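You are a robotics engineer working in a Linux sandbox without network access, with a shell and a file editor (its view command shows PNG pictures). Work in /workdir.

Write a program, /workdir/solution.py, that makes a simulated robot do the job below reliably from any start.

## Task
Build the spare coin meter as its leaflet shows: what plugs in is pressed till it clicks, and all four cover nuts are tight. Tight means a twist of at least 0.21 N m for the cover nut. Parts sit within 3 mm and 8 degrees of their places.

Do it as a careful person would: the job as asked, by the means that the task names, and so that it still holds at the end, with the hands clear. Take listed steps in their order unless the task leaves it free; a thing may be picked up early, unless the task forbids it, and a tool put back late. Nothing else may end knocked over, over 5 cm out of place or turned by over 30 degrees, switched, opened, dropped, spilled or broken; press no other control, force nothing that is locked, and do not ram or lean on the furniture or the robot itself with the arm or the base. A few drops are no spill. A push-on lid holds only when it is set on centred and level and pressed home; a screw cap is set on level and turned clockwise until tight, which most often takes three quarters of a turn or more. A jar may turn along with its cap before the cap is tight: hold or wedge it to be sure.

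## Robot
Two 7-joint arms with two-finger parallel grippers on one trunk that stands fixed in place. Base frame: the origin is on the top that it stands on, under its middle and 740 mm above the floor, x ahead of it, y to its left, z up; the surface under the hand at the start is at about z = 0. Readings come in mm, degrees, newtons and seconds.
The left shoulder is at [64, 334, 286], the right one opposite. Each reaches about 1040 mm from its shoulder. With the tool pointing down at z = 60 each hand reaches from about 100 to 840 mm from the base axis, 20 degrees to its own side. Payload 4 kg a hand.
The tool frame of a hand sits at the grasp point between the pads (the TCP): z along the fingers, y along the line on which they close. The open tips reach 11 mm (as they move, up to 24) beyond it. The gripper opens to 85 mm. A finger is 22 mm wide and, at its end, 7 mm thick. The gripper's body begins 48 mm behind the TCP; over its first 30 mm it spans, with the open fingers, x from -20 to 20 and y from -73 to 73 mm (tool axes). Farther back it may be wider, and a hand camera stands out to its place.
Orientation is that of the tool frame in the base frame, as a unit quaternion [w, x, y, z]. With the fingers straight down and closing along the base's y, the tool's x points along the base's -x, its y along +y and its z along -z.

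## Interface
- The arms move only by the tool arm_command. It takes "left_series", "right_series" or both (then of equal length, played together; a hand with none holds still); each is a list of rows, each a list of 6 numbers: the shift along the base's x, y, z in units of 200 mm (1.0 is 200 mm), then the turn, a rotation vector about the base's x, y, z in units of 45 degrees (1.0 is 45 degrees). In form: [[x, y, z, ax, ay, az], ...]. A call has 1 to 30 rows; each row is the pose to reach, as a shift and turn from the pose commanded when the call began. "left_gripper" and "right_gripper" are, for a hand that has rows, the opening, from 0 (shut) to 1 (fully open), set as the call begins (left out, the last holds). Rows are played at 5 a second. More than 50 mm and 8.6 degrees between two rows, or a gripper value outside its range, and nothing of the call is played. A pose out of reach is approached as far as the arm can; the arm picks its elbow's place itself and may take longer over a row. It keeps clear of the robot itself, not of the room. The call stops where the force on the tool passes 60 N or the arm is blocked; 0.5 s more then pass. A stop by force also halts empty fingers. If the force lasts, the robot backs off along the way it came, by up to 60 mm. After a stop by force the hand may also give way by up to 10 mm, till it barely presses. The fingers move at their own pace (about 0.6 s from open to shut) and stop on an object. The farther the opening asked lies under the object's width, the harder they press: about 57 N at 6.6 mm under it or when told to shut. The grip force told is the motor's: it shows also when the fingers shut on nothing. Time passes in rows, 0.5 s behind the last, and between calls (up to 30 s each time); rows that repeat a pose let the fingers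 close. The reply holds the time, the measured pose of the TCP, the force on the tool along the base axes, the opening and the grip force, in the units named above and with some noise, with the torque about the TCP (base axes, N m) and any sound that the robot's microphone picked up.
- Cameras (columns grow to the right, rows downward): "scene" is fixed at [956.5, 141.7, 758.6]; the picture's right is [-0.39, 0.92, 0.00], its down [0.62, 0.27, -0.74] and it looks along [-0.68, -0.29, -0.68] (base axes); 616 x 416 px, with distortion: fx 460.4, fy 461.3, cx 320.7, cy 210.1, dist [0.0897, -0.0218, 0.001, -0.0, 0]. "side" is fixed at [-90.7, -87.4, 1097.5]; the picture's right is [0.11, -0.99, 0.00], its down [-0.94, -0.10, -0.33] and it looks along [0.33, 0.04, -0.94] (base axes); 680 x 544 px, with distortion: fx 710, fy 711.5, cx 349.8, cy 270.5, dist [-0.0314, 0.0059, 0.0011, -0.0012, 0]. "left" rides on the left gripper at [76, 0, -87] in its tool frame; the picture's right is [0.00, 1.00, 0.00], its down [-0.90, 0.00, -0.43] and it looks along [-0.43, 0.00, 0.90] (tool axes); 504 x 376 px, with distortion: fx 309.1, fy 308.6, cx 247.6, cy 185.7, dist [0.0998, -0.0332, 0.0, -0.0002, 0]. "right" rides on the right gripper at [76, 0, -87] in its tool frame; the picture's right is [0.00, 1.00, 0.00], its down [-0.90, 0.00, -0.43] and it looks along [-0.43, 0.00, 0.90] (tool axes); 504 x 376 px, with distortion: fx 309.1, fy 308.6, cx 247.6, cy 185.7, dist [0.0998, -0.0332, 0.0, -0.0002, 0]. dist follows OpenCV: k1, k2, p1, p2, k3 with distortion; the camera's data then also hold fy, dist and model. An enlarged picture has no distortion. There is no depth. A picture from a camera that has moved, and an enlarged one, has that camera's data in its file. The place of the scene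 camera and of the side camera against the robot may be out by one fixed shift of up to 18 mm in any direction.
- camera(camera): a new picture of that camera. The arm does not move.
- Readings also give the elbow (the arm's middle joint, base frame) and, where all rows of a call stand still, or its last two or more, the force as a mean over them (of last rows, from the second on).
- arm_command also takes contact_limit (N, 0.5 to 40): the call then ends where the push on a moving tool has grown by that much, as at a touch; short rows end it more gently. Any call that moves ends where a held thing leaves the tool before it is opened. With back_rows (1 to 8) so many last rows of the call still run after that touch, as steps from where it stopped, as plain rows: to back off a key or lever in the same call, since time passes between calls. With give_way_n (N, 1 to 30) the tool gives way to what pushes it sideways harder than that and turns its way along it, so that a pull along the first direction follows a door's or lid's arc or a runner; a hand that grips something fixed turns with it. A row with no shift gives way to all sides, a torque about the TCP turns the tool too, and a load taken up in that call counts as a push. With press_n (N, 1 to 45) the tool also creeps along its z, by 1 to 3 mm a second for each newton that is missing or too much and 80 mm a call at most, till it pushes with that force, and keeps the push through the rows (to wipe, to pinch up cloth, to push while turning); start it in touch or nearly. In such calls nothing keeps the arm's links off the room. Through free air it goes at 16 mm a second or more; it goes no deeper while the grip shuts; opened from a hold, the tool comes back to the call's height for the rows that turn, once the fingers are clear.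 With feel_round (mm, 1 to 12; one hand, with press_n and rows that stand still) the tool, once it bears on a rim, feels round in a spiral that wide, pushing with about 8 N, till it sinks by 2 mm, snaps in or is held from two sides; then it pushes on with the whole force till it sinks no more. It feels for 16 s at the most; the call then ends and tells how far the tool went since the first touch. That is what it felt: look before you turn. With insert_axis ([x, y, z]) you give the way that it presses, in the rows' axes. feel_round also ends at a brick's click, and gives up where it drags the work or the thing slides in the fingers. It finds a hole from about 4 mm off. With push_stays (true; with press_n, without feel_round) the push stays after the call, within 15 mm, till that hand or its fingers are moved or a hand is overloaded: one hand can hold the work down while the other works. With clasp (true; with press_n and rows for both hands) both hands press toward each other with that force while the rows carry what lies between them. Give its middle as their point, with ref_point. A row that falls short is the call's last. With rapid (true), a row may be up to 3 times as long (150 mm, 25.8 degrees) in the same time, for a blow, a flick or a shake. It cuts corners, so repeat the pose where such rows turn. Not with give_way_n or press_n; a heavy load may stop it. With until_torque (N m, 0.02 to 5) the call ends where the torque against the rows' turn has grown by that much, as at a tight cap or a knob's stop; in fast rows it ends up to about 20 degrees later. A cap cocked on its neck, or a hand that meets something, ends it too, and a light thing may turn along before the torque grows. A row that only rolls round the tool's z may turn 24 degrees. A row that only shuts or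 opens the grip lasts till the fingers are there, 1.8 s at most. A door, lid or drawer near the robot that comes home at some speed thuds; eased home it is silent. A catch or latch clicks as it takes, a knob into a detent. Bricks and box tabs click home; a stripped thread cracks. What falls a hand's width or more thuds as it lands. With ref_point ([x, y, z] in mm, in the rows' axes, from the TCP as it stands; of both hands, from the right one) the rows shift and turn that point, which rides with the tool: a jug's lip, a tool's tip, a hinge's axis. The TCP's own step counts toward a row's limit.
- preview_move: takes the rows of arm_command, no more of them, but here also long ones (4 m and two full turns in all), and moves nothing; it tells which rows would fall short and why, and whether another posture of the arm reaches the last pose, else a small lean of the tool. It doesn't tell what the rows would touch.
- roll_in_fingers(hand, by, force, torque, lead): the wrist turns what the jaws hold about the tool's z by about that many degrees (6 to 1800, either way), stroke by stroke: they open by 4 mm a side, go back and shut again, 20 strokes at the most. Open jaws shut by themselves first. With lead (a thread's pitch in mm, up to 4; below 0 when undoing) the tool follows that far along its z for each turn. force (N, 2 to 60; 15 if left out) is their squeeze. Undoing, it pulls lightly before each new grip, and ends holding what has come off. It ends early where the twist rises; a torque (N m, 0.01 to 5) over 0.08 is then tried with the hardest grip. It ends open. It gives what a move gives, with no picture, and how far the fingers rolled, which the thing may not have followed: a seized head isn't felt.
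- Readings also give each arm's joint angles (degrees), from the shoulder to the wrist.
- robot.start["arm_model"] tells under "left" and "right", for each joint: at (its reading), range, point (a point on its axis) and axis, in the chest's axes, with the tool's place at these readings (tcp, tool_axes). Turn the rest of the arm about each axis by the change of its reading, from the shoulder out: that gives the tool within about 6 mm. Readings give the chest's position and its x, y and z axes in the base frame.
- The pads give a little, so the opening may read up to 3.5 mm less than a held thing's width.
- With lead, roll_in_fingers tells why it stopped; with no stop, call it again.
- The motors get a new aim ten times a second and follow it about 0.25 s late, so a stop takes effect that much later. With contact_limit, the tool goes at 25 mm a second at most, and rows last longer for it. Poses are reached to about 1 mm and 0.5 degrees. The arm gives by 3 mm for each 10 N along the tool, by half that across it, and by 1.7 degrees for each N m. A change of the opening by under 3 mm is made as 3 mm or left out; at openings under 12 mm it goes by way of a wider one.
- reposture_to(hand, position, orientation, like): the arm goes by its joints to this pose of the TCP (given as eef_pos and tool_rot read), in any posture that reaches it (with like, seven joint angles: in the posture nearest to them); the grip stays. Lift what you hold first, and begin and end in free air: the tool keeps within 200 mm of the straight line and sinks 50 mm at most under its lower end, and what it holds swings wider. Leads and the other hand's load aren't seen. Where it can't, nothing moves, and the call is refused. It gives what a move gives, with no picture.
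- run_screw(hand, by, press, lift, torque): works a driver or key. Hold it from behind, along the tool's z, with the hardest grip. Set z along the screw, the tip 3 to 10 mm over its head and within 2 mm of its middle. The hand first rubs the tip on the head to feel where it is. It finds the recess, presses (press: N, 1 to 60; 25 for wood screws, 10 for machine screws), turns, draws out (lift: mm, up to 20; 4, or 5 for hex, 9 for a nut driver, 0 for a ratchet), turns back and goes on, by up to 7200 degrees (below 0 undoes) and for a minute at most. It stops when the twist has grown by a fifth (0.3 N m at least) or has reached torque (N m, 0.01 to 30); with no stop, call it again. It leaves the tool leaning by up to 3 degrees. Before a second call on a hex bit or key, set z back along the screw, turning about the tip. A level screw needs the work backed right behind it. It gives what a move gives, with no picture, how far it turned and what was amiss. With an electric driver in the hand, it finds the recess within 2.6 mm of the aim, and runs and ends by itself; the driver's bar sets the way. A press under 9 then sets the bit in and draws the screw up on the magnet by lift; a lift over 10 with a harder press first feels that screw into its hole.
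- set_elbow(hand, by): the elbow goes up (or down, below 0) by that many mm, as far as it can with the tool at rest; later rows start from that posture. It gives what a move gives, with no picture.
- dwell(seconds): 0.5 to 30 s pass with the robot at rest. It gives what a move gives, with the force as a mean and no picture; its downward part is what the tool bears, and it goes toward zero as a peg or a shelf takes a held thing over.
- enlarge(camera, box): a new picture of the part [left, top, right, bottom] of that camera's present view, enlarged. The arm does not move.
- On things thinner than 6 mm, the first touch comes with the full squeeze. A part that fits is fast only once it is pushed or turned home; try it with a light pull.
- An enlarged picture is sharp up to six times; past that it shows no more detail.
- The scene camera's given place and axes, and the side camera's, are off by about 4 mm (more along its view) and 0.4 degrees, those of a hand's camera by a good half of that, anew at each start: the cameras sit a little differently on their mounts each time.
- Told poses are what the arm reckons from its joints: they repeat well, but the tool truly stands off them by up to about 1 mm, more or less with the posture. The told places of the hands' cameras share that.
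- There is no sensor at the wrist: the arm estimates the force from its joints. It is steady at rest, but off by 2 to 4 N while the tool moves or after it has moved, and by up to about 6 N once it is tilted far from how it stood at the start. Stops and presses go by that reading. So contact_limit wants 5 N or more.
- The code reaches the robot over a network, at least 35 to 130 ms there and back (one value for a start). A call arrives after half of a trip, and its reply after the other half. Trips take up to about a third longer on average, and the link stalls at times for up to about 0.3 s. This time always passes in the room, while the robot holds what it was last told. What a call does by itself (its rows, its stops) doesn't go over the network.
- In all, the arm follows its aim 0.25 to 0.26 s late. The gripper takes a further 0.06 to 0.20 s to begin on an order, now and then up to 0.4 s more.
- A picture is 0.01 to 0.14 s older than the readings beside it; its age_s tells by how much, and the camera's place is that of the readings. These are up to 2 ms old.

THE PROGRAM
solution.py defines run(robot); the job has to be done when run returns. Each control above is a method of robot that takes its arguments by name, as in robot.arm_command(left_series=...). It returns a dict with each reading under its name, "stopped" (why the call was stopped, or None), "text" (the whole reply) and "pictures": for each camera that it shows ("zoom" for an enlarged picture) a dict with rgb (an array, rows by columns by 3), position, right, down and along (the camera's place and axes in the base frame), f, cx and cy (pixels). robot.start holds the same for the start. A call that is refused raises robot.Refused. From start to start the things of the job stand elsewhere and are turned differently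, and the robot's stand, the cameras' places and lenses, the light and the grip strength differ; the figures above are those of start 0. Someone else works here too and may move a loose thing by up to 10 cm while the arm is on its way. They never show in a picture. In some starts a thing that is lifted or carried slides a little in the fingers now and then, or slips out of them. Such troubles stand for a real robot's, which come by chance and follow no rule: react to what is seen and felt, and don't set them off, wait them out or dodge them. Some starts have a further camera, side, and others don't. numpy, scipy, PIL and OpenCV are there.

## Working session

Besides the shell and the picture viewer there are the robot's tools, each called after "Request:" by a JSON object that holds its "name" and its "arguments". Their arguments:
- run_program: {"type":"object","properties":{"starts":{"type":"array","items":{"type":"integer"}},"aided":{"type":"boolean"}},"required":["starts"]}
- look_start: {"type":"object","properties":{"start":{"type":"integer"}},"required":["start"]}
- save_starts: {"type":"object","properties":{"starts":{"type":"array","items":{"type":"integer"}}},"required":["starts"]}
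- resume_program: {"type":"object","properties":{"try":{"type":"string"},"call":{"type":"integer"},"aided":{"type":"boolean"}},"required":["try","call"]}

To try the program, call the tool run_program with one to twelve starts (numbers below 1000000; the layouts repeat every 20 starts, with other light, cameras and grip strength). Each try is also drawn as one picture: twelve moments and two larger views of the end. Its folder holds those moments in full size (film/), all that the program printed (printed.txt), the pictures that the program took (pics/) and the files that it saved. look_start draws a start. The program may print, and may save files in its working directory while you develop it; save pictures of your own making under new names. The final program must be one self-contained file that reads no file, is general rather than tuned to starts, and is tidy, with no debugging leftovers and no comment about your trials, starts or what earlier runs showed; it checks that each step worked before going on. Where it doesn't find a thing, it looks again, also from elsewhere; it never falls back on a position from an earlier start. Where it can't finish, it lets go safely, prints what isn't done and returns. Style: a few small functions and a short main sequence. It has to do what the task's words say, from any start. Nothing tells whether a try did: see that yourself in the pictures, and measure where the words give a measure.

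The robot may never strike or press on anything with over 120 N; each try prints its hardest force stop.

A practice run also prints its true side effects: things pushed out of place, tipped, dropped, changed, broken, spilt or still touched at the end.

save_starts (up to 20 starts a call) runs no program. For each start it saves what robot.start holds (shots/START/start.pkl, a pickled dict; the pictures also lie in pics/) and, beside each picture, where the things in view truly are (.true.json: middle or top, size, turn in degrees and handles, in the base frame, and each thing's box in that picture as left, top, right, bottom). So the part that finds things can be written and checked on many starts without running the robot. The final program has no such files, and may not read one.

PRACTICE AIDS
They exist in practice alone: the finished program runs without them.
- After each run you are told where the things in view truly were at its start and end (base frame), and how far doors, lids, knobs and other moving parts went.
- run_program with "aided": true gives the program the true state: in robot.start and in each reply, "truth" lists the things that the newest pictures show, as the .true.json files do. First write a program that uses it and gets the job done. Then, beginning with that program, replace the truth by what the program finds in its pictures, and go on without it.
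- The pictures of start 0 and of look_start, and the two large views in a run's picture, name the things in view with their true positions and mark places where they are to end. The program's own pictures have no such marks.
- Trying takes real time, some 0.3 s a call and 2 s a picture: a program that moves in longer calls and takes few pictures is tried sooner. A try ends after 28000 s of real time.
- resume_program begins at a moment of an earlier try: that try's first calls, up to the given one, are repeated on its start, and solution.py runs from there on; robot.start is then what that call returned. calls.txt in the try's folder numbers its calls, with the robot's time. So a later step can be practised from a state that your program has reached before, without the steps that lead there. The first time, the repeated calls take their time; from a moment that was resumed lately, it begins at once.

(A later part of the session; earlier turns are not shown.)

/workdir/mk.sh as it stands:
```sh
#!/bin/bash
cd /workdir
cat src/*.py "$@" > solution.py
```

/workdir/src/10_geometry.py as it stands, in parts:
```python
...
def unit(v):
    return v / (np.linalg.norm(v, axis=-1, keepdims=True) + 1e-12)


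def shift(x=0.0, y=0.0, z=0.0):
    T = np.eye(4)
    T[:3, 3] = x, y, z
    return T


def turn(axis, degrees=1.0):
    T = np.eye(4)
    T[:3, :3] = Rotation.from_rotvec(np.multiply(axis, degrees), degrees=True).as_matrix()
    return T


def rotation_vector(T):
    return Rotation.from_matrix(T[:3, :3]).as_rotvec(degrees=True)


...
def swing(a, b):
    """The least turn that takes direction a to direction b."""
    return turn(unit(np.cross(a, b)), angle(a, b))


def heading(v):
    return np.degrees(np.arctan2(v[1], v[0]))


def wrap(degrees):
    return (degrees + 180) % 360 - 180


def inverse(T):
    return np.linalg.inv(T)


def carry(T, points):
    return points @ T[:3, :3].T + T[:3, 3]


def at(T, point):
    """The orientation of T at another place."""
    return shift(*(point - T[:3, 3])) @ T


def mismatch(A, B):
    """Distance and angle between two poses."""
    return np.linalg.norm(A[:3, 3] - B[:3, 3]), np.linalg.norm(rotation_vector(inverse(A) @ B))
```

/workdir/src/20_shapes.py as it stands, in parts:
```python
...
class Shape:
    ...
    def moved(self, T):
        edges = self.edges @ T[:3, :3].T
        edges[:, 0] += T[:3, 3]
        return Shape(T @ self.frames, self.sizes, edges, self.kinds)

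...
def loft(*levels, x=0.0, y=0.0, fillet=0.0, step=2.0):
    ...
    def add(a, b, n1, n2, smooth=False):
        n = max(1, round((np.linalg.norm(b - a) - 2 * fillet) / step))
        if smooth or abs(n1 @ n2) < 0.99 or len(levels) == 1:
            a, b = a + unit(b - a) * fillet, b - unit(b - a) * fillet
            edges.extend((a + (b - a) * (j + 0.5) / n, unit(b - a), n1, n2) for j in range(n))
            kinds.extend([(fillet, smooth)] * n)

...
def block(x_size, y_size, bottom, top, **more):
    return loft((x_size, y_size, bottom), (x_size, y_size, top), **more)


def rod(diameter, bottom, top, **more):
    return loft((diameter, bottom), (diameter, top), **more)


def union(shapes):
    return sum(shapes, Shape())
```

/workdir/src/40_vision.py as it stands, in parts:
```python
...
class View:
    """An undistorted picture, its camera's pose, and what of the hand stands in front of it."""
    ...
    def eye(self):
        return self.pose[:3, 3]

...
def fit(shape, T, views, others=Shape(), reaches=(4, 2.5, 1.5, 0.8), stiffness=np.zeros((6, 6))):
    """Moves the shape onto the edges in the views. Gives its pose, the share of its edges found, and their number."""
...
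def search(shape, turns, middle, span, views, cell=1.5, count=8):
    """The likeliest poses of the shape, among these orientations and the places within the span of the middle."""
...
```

View /workdir/dev/m.png

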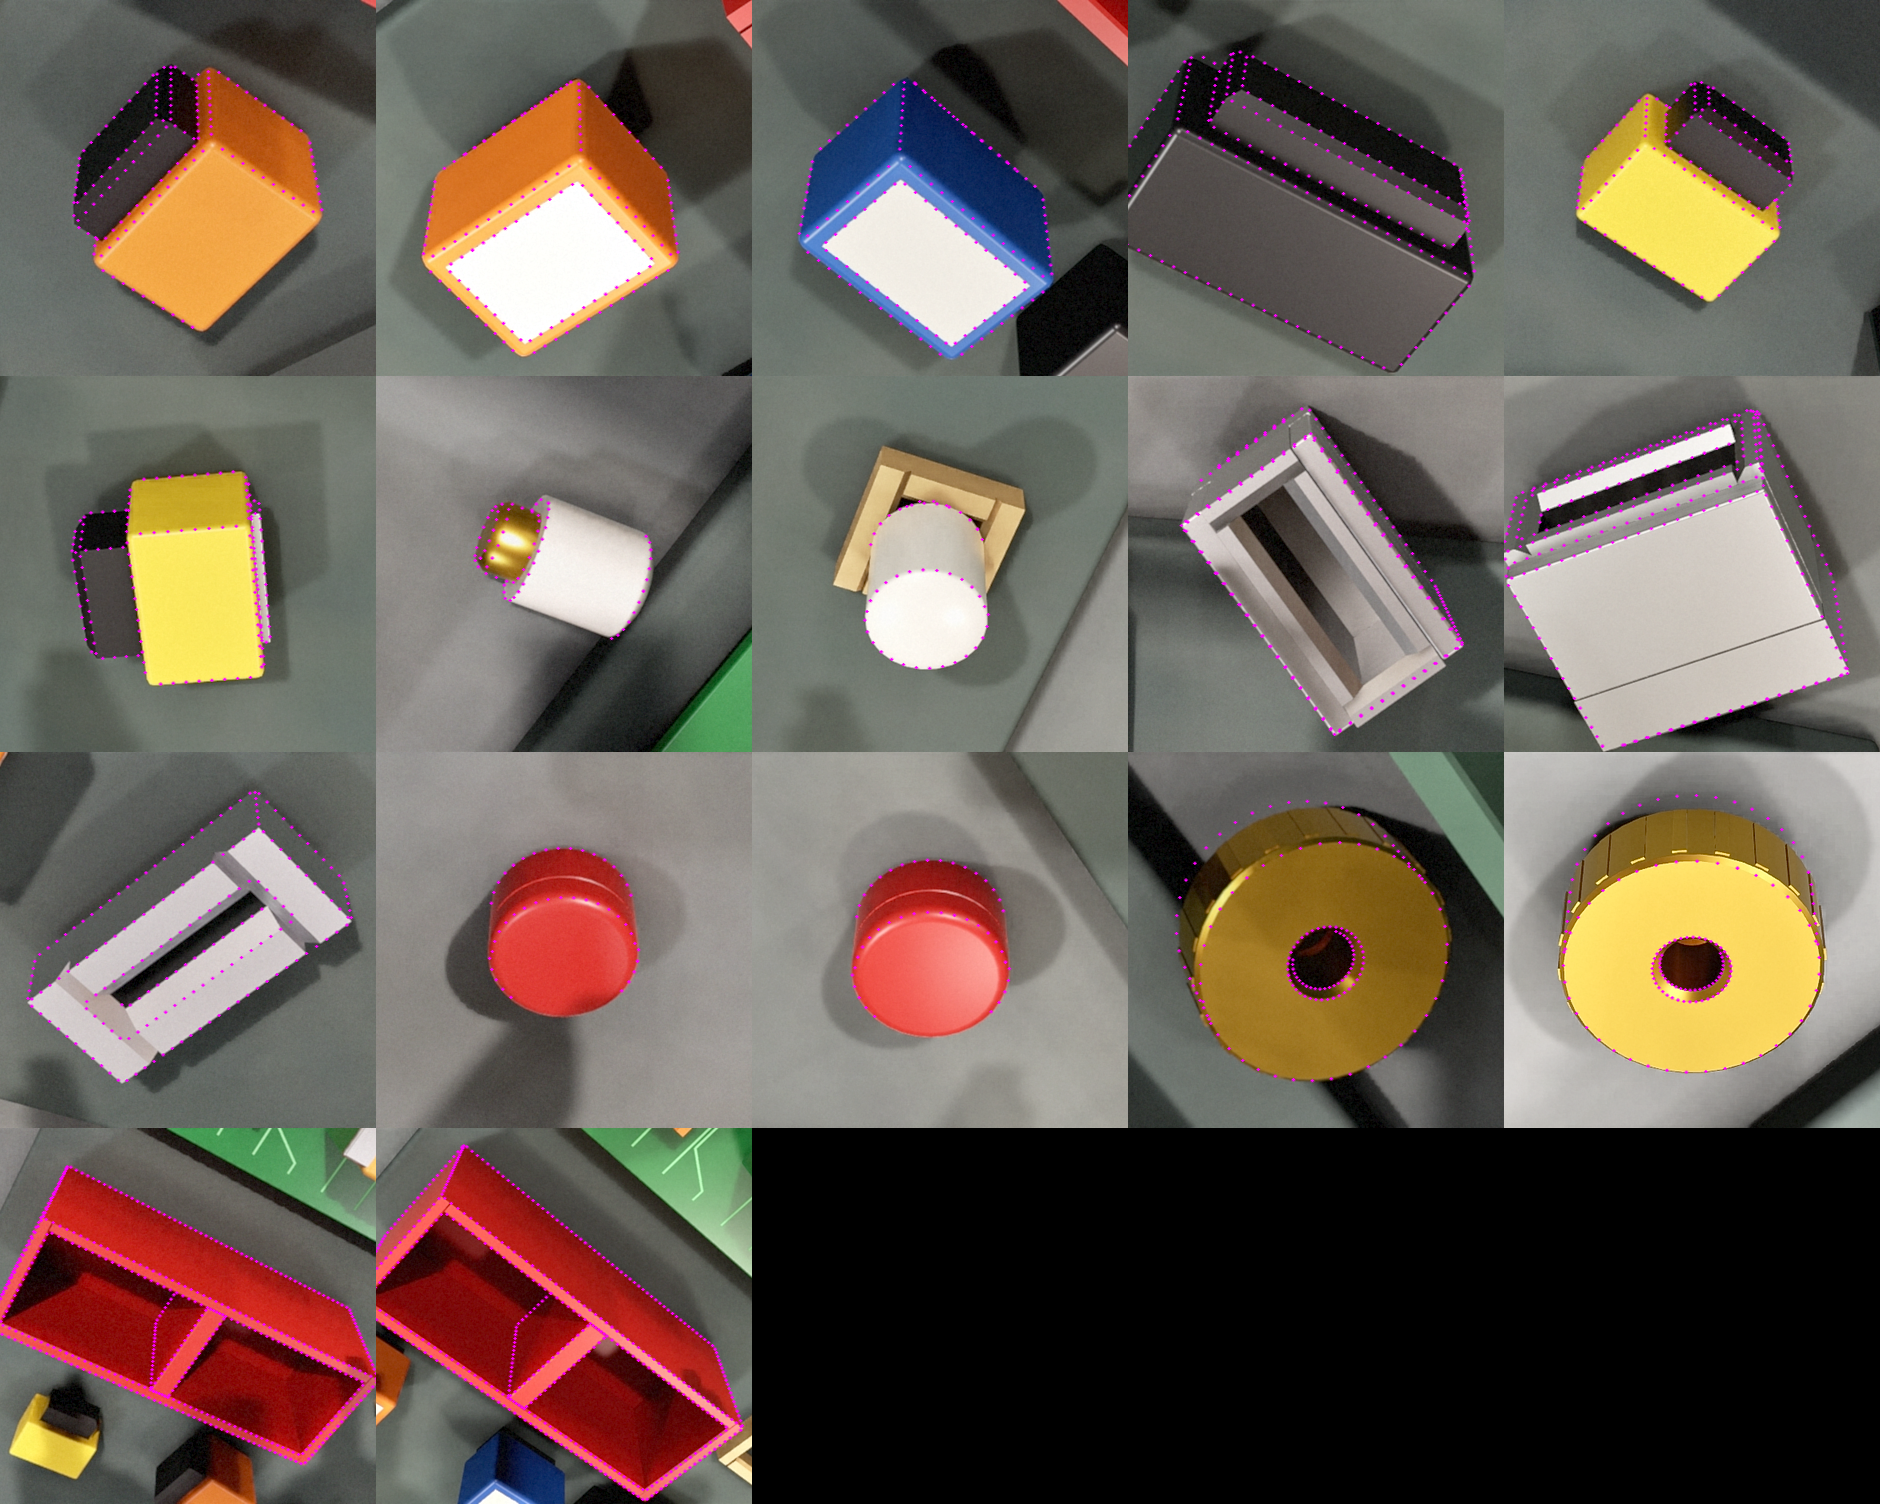

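```bash
cd /workdir
python3 - <<'E'
s=open('src/20_shapes.py').read()
s=s.replace("kinds.extend([(fillet, smooth)] * n)","kinds.extend([(0, 1) if smooth else (fillet, 0)] * n)")
open('src/20_shapes.py','w').write(s)
E
cat > src/50_arm.py <<'E'


# ---------------------------------------------------------------- the arms

DOWN = turn(X, 180)                                              # tool pointing down, its camera on the +x side
CAMERA = shift(76, 0, -86) @ turn(Y, -25.52) @ turn(Z, 90)       # a hand camera in its tool's frame
WRIST = 310                                                      # from the wrist's centre to the TCP
OPEN = 85


def tip_depth(width):
    """How far the finger tips reach beyond the TCP."""
    return np.sqrt(57.15 ** 2 - (width / 2 - 4.9) ** 2) - 32.3


@functools.cache
def hand_shape(width, camera=True):
    tip = tip_depth(width)
    parts = [block(22, 7, tip - 37.5, tip, y=side * (width / 2 + 3.5), step=3) for side in (-1, 1)]
    parts += [block(15, 7, tip - 45, tip - 6.5, y=side * (width / 2 + 10.5), step=4) for side in (-1, 1)]
    parts += [block(32, width + 70, tip - 56, tip - 42, step=8), block(39, 0.6 * width + 104, tip - 72, tip - 56, step=8),
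              block(40, 0.3 * width + 128, -100, tip - 72, step=10), rod(80, -160, -98, step=10),
              rod(94, -WRIST, -160, step=20), block(26, 40, -123, -83, x=-42, step=8)]
    if camera:
        parts += [block(38, 26, -26, 1, step=8).moved(CAMERA), block(36, 16, -128, -105, x=55, step=8)]
    return union(parts)


def rows_to(start, poses):
    """The rows of arm_command that lead through these poses."""
    rows, last = [], np.zeros(3)
    for T in poses:
        v = rotation_vector(T @ inverse(start))
        last = min((v + k * 360 * unit(v) for k in (-1, 0, 1)), key=lambda w: np.linalg.norm(w - last))
        rows.append([*((T[:3, 3] - start[:3, 3]) / 200).tolist(), *(last / 45).tolist()])
    return rows


def straight(A, B, step=45.0):
    """Poses along the straight way from A to B."""
    distance, degrees = mismatch(A, B)
    count = int(max(distance / step, degrees / 8)) + 1
    v = rotation_vector(B @ inverse(A))
    return [at(turn(v, k / count) @ A, A[:3, 3] + (B[:3, 3] - A[:3, 3]) * k / count) for k in range(1, count + 1)]


class Arm:
    def __init__(self, robot, name):
        self.robot, self.name, self.reply = robot, name, robot.start
        self.side = 1 if name == "left" else -1
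        self.shoulder = np.array([60.0, 330 * self.side, 286])
        self.mount = np.eye(4)

    def read(self, key):
        return self.reply[f"{self.name}_{key}"]

    @property
    def tool(self):
        T = shift(*self.read("eef_pos"))
        T[:3, :3] = Rotation.from_quat(np.roll(self.read("tool_rot"), -1)).as_matrix()
        return T

    def posture(self, T):
        """A tool pose as the wrist's bearing and radius, the TCP's height, two leans and the twist."""
        wrist = carry(T, -WRIST * Z) - self.shoulder
        local = turn(Z, -heading(wrist)) @ T
        lean = swing(-Z, local[:3, 2])
        twist = heading((inverse(lean @ DOWN) @ local)[:3, 0])
        return np.array([heading(wrist), np.hypot(*wrist[:2]), T[2, 3], *rotation_vector(lean)[:2], twist])

    def pose(self, bearing, radius, height, lean_x=0, lean_y=0, twist=0):
        T = turn(Z, bearing) @ turn([lean_x, lean_y, 0]) @ DOWN @ turn(Z, twist)
        x, y, _ = self.shoulder + radius * turn(Z, bearing)[:3, 0] + WRIST * T[:3, 2]
        return shift(x, y, height) @ T

    def reaches(self, T):
        bearing, radius, *_, twist = self.posture(T)
        stretch = np.linalg.norm(carry(T, -WRIST * Z) - self.shoulder)
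        return 250 < stretch < 722 and radius > 150 and abs(twist) < 160 and -165 < bearing * self.side < 120

    def route(self, T, start=None):
        """Poses that swing the arm round its shoulder to T, without winding the wrist through its end stop."""
        a, b = self.posture(self.tool if start is None else start), self.posture(T)
        if start is None:
            joints = self.read("joint angles")
            wound = (joints[4] + joints[6]) * self.side
            a[5] = wound + wrap(a[5] - wound)
        for count in itertools.count(1):
            poses = [self.pose(*(a + (b - a) * k / count)) for k in range(count + 1)]
            if all(distance < 47 and degrees < 8.2 for distance, degrees in map(mismatch, poses, poses[1:])):
                return poses[1:]

    def play(self, poses, width=None, **options):
        """Moves through the poses. Gives the reason if the move was stopped."""
        if width is not None:
            options[f"{self.name}_gripper"] = float(width) / OPEN
        for first in range(0, len(poses), 30):
            rows = rows_to(self.tool, poses[first:first + 30])
            self.reply = self.robot.arm_command(**{f"{self.name}_series": rows}, **options)
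            if self.reply["stopped"]:
                return self.reply["stopped"]

    def viewpoint(self, target, bearing, slant, distance):
        """The easiest tool pose that has the camera there, seen from the target, and the target in its picture."""
        outward = turn(Z, heading(target - self.shoulder))
        sight = -(outward @ turn(Z, bearing) @ turn(Y, slant))[:3, 2]
        camera = outward @ DOWN @ CAMERA
        seen = sight @ camera[:3, :3]
        camera = swing(camera[:3, :3] @ np.append(np.clip(seen[:2] / seen[2], (-0.25, -0.25), (0.25, -0.05)), 1), sight) @ camera
        return at(camera, target - distance * sight) @ inverse(CAMERA)

    def picture(self, target=None, size=None):
        """A view from where the hand is: all of it, or enlarged to show so many mm round the target."""
        lens = self.robot.start["pictures"][self.name]
        full = np.array(lens["rgb"].shape[1::-1])
        low, high = full * 0, full
        if target is not None:
            p = carry(inverse(self.tool @ CAMERA @ self.mount), target)
            bend = 1 + lens["dist"][0] * (p[:2] @ p[:2]) / p[2] ** 2
            half = np.clip(size / 2 * lens["f"] / p[2] / full[1], 1 / 12, 1 / 2) * full
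            middle = np.clip(p[:2] / p[2] * lens["f"] * bend + (lens["cx"], lens["cy"]), half, full - half)
            low, high = middle - half, middle + half
        reply = self.robot.enlarge(camera=self.name, box=[round(v) for v in (*low, *high)])
        return View(reply["pictures"]["zoom"], self.mount, hand_shape(round(self.read("width")), False).moved(self.tool))
E
cat > dev/e_data.py <<'E'
import pickle, time
def run(robot):
    t0 = time.time()
    L, R = Arm(robot, 'left'), Arm(robot, 'right')
    out = {'truth': list(robot.start['truth'])}
    def snap(arm, key, *a):
        v = arm.picture(*a)
        out.setdefault(key, []).append(dict(rgb=v.rgb, f=v.f, cx=v.centre[0], cy=v.centre[1], right=v.told[:3,0], down=v.told[:3,1], along=v.told[:3,2], position=v.told[:3,3], tool=arm.tool, width=arm.read('width'), hand=arm.name))
    def go(arm, T):
        s = arm.play(arm.route(T) + [T])
        d, g = mismatch(arm.tool, T)
        if s or d > 3 or g > 1.5: print('short', arm.name, s, round(d), round(g), arm.posture(T).round(), arm.read('joint angles'))
    def survey(arm):
        for bearing, radius in ((-50, 420), (-20, 400), (10, 380), (55, 200), (0, 170), (-60, 200), (-125, 170)):
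            target = arm.shoulder * (1, 1, 0) + radius * turn(Z, bearing * arm.side)[:3, 0]
            T = arm.viewpoint(target, 0, 0 if radius > 300 else 25, 400)
            go(arm, T)
            snap(arm, 'survey' + arm.name)
        go(arm, arm.pose(0, 330, 250))
        for side in (-1, 1): snap(arm, 'finger' + arm.name, carry(arm.tool, np.array([0, side * 46, -5.])), 50)
    def parts(arm, names):
        for t in out['truth']:
            if t['name'] not in names: continue
            P = np.array(t['centre']); n = 0
            for az, off in ((-100, 28), (0, 35), (100, 28), (50, 42), (-50, 42), (0, 48)):
                for dist in range(220, 330, 20):
                    T = arm.viewpoint(P, az, off, dist)
                    if T[2, 3] > 110 and arm.reaches(T):
                        go(arm, T); snap(arm, (t['name'], *t['centre']), P, 150 if t['name'] == 'token box' else 90); n += 1
                        break
                if n == 3: break
            T = arm.tool
            go(arm, shift(z=40) @ T)
    go(L, L.pose(60, 330, 300))
    survey(R)
    parts(R, ('coin chute', 'token box', 'relay', 'timer module', 'display module', 'meter fuse', 'coin sensor', 'start button cap', 'coin mouthpiece'))
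    go(R, R.pose(-60, 330, 300))
    survey(L)
    parts(L, ('cover nut',))
    pickle.dump(out, open('data.pkl', 'wb'))
    print('real', time.time() - t0)
E
./mk.sh dev/e_data.py
```

```text
(no output)
```

Request:
{"name": "run_program", "arguments": {"starts": [2,3], "aided": true}}

```text
start 2: the program ran to its end; ended at 175 s after 128 calls; force stops 0; side effects: none; picture: runs/010_start2/film.png
truly, at the start (base frame, mm): spare meter case middle [335.0, 50.0, 34.0], turned -90.0 degrees; circuit board middle [461.0, -178.0, 43.0], turned -90.0 degrees; coin chute middle [530.0, -290.0, 25.0], turned 42.0 degrees; token box middle [362.0, -158.0, 29.0], turned -90.0 degrees; meter cover middle [403.0, 310.0, 32.0], turned -90.0 degrees; relay middle [290.0, -205.0, 21.0], turned 78.0 degrees; timer module middle [279.0, -64.0, 15.0], turned -177.0 degrees; display module middle [191.0, -334.0, 16.0], turned -126.0 degrees; meter fuse middle [480.0, -73.0, 9.0], turned -83.0 degrees; coin sensor middle [285.0, -146.0, 17.0], turned -90.0 degrees; cover nut middle [294.0, 463.0, 7.0], turned 35.0 degrees; cover nut middle [117.0, 426.0, 7.0], turned -140.0 degrees; cover nut middle [214.0, 285.0, 16.0], turned 90.0 degrees; cover nut middle [301.0, 180.0, 9.0], turned 170.0 degrees; start button cap middle [153.0, -138.0, 8.0], turned 33.0 degrees; coin mouthpiece middle [263.0, -258.0, 18.0], turned 151.0 degrees
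truly, at the end (base frame, mm): spare meter case middle [335.0, 50.0, 34.0], turned -90.0 degrees; circuit board middle [461.0, -178.0, 43.0], turned -90.0 degrees; coin chute middle [530.0, -290.0, 25.0], turned 42.0 degrees; token box middle [362.0, -158.0, 29.0], turned -90.0 degrees; meter cover middle [403.0, 310.0, 32.0], turned -90.0 degrees; relay middle [290.0, -205.0, 21.0], turned 78.0 degrees; timer module middle [279.0, -64.0, 15.0], turned -177.0 degrees; display module middle [191.0, -334.0, 16.0], turned -126.0 degrees; meter fuse middle [480.0, -73.0, 9.0], turned -83.0 degrees; coin sensor middle [285.0, -146.0, 17.0], turned -90.0 degrees; cover nut middle [294.0, 463.0, 7.0], turned 35.0 degrees; cover nut middle [117.0, 426.0, 7.0], turned -140.0 degrees; cover nut middle [214.0, 285.0, 16.0], turned 90.0 degrees; cover nut middle [301.0, 180.0, 9.0], turned 170.0 degrees; start button cap middle [153.0, -138.0, 8.0], turned 33.0 degrees; coin mouthpiece middle [263.0, -258.0, 18.0], turned 151.0 degrees
short right None 99 21 [125. 272. 280.  -0.   2.   0.] [30.8, 1.2, -71.8, 111.6, 1.1, 70.7, 0.6]
short left None 99 22 [-125.  272.  280.   -0.    2.   -0.] [51.4, -0.2, -51.0, 112.0, 0.1, 70.6, 0.7]
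short left None 3 3 [-45. 183. 173.  12.  16. -98.] [-7.0, -3.0, -42.2, 141.3, 11.0, 55.8, -94.5]
real 179.64199876785278

start 3: the program ran to its end; ended at 160 s after 128 calls; force stops 0; side effects: none; picture: runs/010_start3/film.png
truly, at the start (base frame, mm): spare meter case middle [382.0, 146.0, 34.0], turned -93.0 degrees; circuit board middle [461.0, -78.0, 43.0], turned -90.0 degrees; coin chute middle [553.0, -205.0, 12.0], turned -53.0 degrees; token box middle [362.0, -58.0, 29.0], turned -90.0 degrees; meter cover middle [403.0, 410.0, 32.0], turned -90.0 degrees; relay middle [297.0, -25.0, 24.0], turned -90.0 degrees; timer module middle [297.0, -95.0, 24.0], turned -90.0 degrees; display module middle [299.0, -155.0, 20.0], turned -86.0 degrees; meter fuse middle [365.0, -220.0, 23.0], turned -90.0 degrees; coin sensor middle [468.0, -192.0, 17.0], turned 24.0 degrees; cover nut middle [110.0, 402.0, 7.0], turned 14.0 degrees; cover nut middle [285.0, 558.0, 7.0], turned 123.0 degrees; cover nut middle [232.0, 390.0, 16.0], turned -172.0 degrees; cover nut middle [201.0, 331.0, 11.0], turned 39.0 degrees; start button cap middle [182.0, -136.0, 8.0], turned 47.0 degrees; coin mouthpiece middle [214.0, -228.0, 18.0], turned 99.0 degrees
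truly, at the end (base frame, mm): spare meter case middle [382.0, 146.0, 34.0], turned -93.0 degrees; circuit board middle [461.0, -78.0, 43.0], turned -90.0 degrees; coin chute middle [553.0, -205.0, 12.0], turned -53.0 degrees; token box middle [362.0, -58.0, 29.0], turned -90.0 degrees; meter cover middle [403.0, 410.0, 32.0], turned -90.0 degrees; relay middle [297.0, -25.0, 24.0], turned -90.0 degrees; timer module middle [297.0, -95.0, 24.0], turned -90.0 degrees; display module middle [299.0, -155.0, 20.0], turned -86.0 degrees; meter fuse middle [365.0, -220.0, 23.0], turned -90.0 degrees; coin sensor middle [468.0, -192.0, 17.0], turned 24.0 degrees; cover nut middle [110.0, 402.0, 7.0], turned 14.0 degrees; cover nut middle [285.0, 558.0, 7.0], turned 123.0 degrees; cover nut middle [232.0, 390.0, 16.0], turned -172.0 degrees; cover nut middle [201.0, 331.0, 11.0], turned 39.0 degrees; start button cap middle [182.0, -136.0, 8.0], turned 47.0 degrees; coin mouthpiece middle [214.0, -228.0, 18.0], turned 99.0 degrees
short right None 99 22 [125. 272. 280.  -0.   2.   0.] [49.9, -0.3, -51.9, 112.0, -0.3, 70.6, 1.6]
short right None 89 21 [114. 179. 184. -17.  10.  74.] [175.2, -29.7, 92.0, 137.3, 36.5, 61.6, -73.6]
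short left None 99 21 [-125.  272.  280.   -0.    2.   -0.] [17.4, 7.0, -90.9, 111.8, 7.1, 70.7, -7.3]
short left None 14 4 [ -56.  190.  173.   10.   17. -105.] [-10.1, -0.6, -59.9, 138.4, 11.0, 58.1, -101.9]
short left None 63 17 [101. 179. 182. -17.  10.  75.] [-175.0, -26.0, -87.6, 136.4, -32.1, 63.9, 87.2]
real 167.6315438747406
```

```bash
cd /workdir && ls -la . src dev runs | head -120 && cat mk.sh
```

```text
.:
total 68
drwxr-xr-x  8 agent agent  4096 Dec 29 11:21 .
drwxr-xr-x 22 root  root   4096 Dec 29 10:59 ..
drwxr-xr-x  2 agent agent  4096 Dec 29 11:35 dev
-rwxr-xr-x  1 agent agent    56 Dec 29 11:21 mk.sh
drwxr-xr-x  2 agent agent  4096 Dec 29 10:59 pics
drwxr-xr-x 13 agent agent  4096 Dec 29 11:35 runs
drwxr-xr-x 22 agent agent  4096 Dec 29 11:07 shots
-rw-r--r--  1 agent agent 25438 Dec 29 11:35 solution.py
drwxr-xr-x  2 agent agent  4096 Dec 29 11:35 src
drwxr-xr-x  3 agent agent  4096 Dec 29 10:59 start0

dev:
total 4824
drwxr-xr-x 2 agent agent    4096 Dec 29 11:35 .
drwxr-xr-x 8 agent agent    4096 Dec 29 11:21 ..
-rw-r--r-- 1 agent agent    3351 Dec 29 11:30 bundle.py
-rw-r--r-- 1 agent agent    1636 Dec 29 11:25 dv.py
-rw-r--r-- 1 agent agent    2201 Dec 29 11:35 e_data.py
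-rw-r--r-- 1 agent agent    1553 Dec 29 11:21 e_geo.py
-rw-r--r-- 1 agent agent     961 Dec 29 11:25 g1.py
-rw-r--r-- 1 agent agent    2797 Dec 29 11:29 g2.pkl
-rw-r--r-- 1 agent agent    2623 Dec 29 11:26 g2.py
-rw-r--r-- 1 agent agent    1923 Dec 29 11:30 g2m.py
-rw-r--r-- 1 agent agent    2242 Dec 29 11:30 g3.pkl
-rw-r--r-- 1 agent agent    1317 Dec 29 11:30 g3.py
-rw-r--r-- 1 agent agent    2840 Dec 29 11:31 g4.pkl
-rw-r--r-- 1 agent agent    1342 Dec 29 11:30 g4.py
-rw-r--r-- 1 agent agent    4821 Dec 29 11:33 g5.pkl
-rw-r--r-- 1 agent agent     995 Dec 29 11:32 g5.py
-rw-r--r-- 1 agent agent    2332 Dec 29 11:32 g5m.py
-rw-r--r-- 1 agent agent    1088 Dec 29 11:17 grip.py
-rw-r--r-- 1 agent agent    2837 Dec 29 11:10 lib0.py
-rw-r--r-- 1 agent agent 3524323 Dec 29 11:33 m.png
-rw-r--r-- 1 agent agent 1312535 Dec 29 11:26 m2.png
-rw-r--r-- 1 agent agent     455 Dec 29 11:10 mont.py
-rw-r--r-- 1 agent agent    3830 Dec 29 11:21 motion0.py
-rw-r--r-- 1 agent agent     752 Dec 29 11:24 showgeo.py
-rw-r--r-- 1 agent agent     617 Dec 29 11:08 tab.py

runs:
total 52
drwxr-xr-x 13 agent agent 4096 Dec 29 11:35 .
drwxr-xr-x  8 agent agent 4096 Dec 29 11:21 ..
drwxr-xr-x  3 agent agent 4096 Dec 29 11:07 002_start1
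drwxr-xr-x  4 agent agent 4096 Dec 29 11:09 003_start1
drwxr-xr-x  4 agent agent 4096 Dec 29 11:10 004_start1
drwxr-xr-x  4 agent agent 4096 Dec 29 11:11 005_start1
drwxr-xr-x  4 agent agent 4096 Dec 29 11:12 006_start1
drwxr-xr-x  4 agent agent 4096 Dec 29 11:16 007_start1
drwxr-xr-x  4 agent agent 4096 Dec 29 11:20 008_start1
drwxr-xr-x  4 agent agent 4096 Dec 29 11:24 009_start2
drwxr-xr-x  4 agent agent 4096 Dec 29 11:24 009_start3
drwxr-xr-x  4 agent agent 4096 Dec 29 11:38 010_start2
drwxr-xr-x  4 agent agent 4096 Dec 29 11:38 010_start3

src:
total 40
drwxr-xr-x 2 agent agent 4096 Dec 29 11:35 .
drwxr-xr-x 8 agent agent 4096 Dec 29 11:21 ..
-rw-r--r-- 1 agent agent 1461 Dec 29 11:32 10_geometry.py
-rw-r--r-- 1 agent agent 6041 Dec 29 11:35 20_shapes.py
-rw-r--r-- 1 agent agent 9509 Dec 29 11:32 40_vision.py
-rw-r--r-- 1 agent agent 6226 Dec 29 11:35 50_arm.py
#!/bin/bash
cd /workdir
cat src/*.py "$@" > solution.py
```

```bash
cd /workdir && cat src/10_geometry.py src/20_shapes.py
```

```text
import functools
import itertools

import cv2
import numpy as np
from scipy.spatial.transform import Rotation

X, Y, Z = np.eye(3)


class Trouble(Exception):
    """A step did not work out."""


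# ---------------------------------------------------------------- geometry (mm, degrees, 4 x 4 poses)

def unit(v):
    return v / (np.linalg.norm(v, axis=-1, keepdims=True) + 1e-12)


def shift(x=0.0, y=0.0, z=0.0):
    T = np.eye(4)
    T[:3, 3] = x, y, z
    return T


def turn(axis, degrees=1.0):
    T = np.eye(4)
    T[:3, :3] = Rotation.from_rotvec(np.multiply(axis, degrees), degrees=True).as_matrix()
    return T


def rotation_vector(T):
    return Rotation.from_matrix(T[:3, :3]).as_rotvec(degrees=True)


def angle(a, b):
    return np.degrees(np.arccos(np.clip(np.sum(unit(a) * unit(b), -1), -1, 1)))


def swing(a, b):
    """The least turn that takes direction a to direction b."""
    return turn(unit(np.cross(a, b)), angle(a, b))


def heading(v):
    return np.degrees(np.arctan2(v[1], v[0]))


def wrap(degrees):
    return (degrees + 180) % 360 - 180


def inverse(T):
    return np.linalg.inv(T)


def carry(T, points):
    return points @ T[:3, :3].T + T[:3, 3]


def at(T, point):
    """The orientation of T at another place."""
    return shift(*(point - T[:3, 3])) @ T


def mismatch(A, B):
    """Distance and angle between two poses."""
    return np.linalg.norm(A[:3, 3] - B[:3, 3]), np.linalg.norm(rotation_vector(inverse(A) @ B))


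# ---------------------------------------------------------------- shapes

class Shape:
    """A rigid thing: solids (boxes, cylinders, tubes) that hide and block, and points along its edges."""

    def __init__(self, frames=(), sizes=(), edges=(), kinds=()):
        self.frames = np.reshape(frames, (-1, 4, 4))   # pose of each solid
        self.sizes = np.reshape(sizes, (-1, 6))        # half sizes, half sizes of the bore, is it round
        self.edges = np.reshape(edges, (-1, 4, 3))     # point, tangent, normals of the two faces
        self.kinds = np.reshape(kinds, (-1, 2))        # fillet radius, does it show only as an outline

    def __add__(self, other):
        return Shape(*(np.concatenate(pair) for pair in zip(vars(self).values(), vars(other).values())))

    def moved(self, T):
        edges = self.edges @ T[:3, :3].T
        edges[:, 0] += T[:3, 3]
        return Shape(T @ self.frames, self.sizes, edges, self.kinds)

    def near(self, points, margin):
        """Only the solids within the margin of the box round these points."""
        reach = np.einsum("mij,mj->mi", np.abs(self.frames[:, :3, :3]), self.sizes[:, :3]) + margin
        middle = self.frames[:, :3, 3]
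        keep = ((middle + reach > points.min(0)) & (middle - reach < points.max(0))).all(1)
        return Shape(self.frames[keep], self.sizes[keep])

    def local(self, points):
        return (points - self.frames[:, None, :3, 3]) @ self.frames[:, :3, :3]

    def distance(self, points):
        """How far each point is from the nearest solid, up to 30 mm; below 0 inside one."""
        solids = self.near(points, 30)
        p, size = np.abs(solids.local(points)), solids.sizes[:, None]
        across = np.where(size[..., 5:] > 0, np.hypot(p[..., :1], p[..., 1:2]), p[..., :2])
        bore = np.where(size[..., 3] > 0, (size[..., 3:5] - across).min(-1), -np.inf)
        gap = np.maximum(np.maximum((across - size[..., :2]).max(-1), p[..., 2] - size[..., 2]), bore)
        return gap.min(0, initial=30)

    def hides(self, points, eye):
        """Which points a solid hides from the eye."""
        solids = self.near(np.vstack([points, eye]), 0)
        p, size = solids.local(points), solids.sizes[:, None]
        ray = unit(solids.local(eye[None]) - p) + 1e-9

        def span(half):
            ends = np.stack([(-half - p) / ray, (half - p) / ray])
            low, high = ends.min(0), ends.max(0)
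            a, b = (ray[..., :2] ** 2).sum(-1), (p * ray)[..., :2].sum(-1)
            root = np.sqrt(np.maximum(b * b - a * ((p[..., :2] ** 2).sum(-1) - half[..., 0] ** 2), 0))
            is_round = size[..., 5] > 0
            return (np.maximum(low[..., 2], np.where(is_round, (-b - root) / a, low[..., :2].max(-1))),
                    np.minimum(high[..., 2], np.where(is_round, (root - b) / a, high[..., :2].min(-1))))

        enter, leave = span(size[..., :3] - 0.25)
        bore_in, bore_out = span(np.concatenate([size[..., 3:5] + 0.25, size[..., 2:3]], -1))
        enter = np.maximum(enter, 0)
        through_bore = (size[..., 3] > 0) & (bore_in <= enter) & (bore_out >= leave)
        return ((leave > enter) & ~through_bore).any(0)

    def outline(self, eye):
        """Points and tangents of the edges that face the eye, and which edges these are."""
        point, tangent, n1, n2 = self.edges.transpose(1, 0, 2)
        fillet, smooth = self.kinds.T
        sight = unit(eye - point)
        front1, front2 = (n1 * sight).sum(1) > 0, (n2 * sight).sum(1) > 0
        side = unit(np.cross(tangent, sight))
        side *= np.sign((side * (n1 + n2)).sum(1, keepdims=True))
        bulge = np.where((front1 != front2)[:, None], side, unit(n1 + n2)) - (n1 + n2)
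        keep = (front1 != front2) | (front1 & (smooth == 0))
        return (point + fillet[:, None] * bulge)[keep], tangent[keep], keep


def loft(*levels, x=0.0, y=0.0, fillet=0.0, step=2.0):
    """A shape from its cross sections, (x size, y size, z) or (diameter, z): up the outside, then down a bore."""
    is_round = len(levels[0]) == 2
    rings = np.array([(level[0] / 2, level[-2] / 2, level[-1]) for level in levels])
    profile = np.vstack([rings[0] * Z, rings, rings[-1] * Z])
    count = 4 * int(np.clip(rings[:, 0].max() * 1.6 / step, 4, 12)) if is_round else 4
    outs = [turn(Z, 360 * k / count)[:3, 0] for k in range(count)]
    edges, kinds, frames, sizes = [], [], [], []

    def normal(i, k):
        rise, out = profile[i + 1] - profile[i], outs[k % count]
        return unit(out * rise[2] - Z * (rise[:2] @ out[:2] ** 2))

    def corner(i, k):
        out = outs[k % count] + outs[(k + 1) % count]
        return ((unit(out) if is_round else out) + Z) * profile[i]

    def add(a, b, n1, n2, smooth=False):
        n = max(1, round((np.linalg.norm(b - a) - 2 * fillet) / step))
        if smooth or abs(n1 @ n2) < 0.99 or len(levels) == 1:
            a, b = a + unit(b - a) * fillet, b - unit(b - a) * fillet
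            edges.extend((a + (b - a) * (j + 0.5) / n, unit(b - a), n1, n2) for j in range(n))
            kinds.extend([(0, 1) if smooth else (fillet, 0)] * n)

    for k, i in itertools.product(range(count), range(1, len(profile) - 1)):
        add(corner(i, k - 1), corner(i, k), normal(i - 1, k), normal(i, k))
        if profile[i + 1, 2] > profile[i, 2]:
            add(corner(i, k), corner(i + 1, k), normal(i, k), normal(i, k + 1), is_round)
    bore = rings[-1, :2] * (rings[-1, 2] < rings[:, 2].max())
    for low, high in zip(rings, rings[1:]):
        if high[2] > low[2]:
            frames.append(shift(z=(low[2] + high[2]) / 2))
            sizes.append([*(np.minimum(low, high)[:2] - 0.2 * fillet), (high[2] - low[2]) / 2, *bore, is_round])
    return Shape(frames, sizes, edges, kinds).moved(shift(x, y))


def block(x_size, y_size, bottom, top, **more):
    return loft((x_size, y_size, bottom), (x_size, y_size, top), **more)


def rod(diameter, bottom, top, **more):
    return loft((diameter, bottom), (diameter, top), **more)


def union(shapes):
    return sum(shapes, Shape())
```

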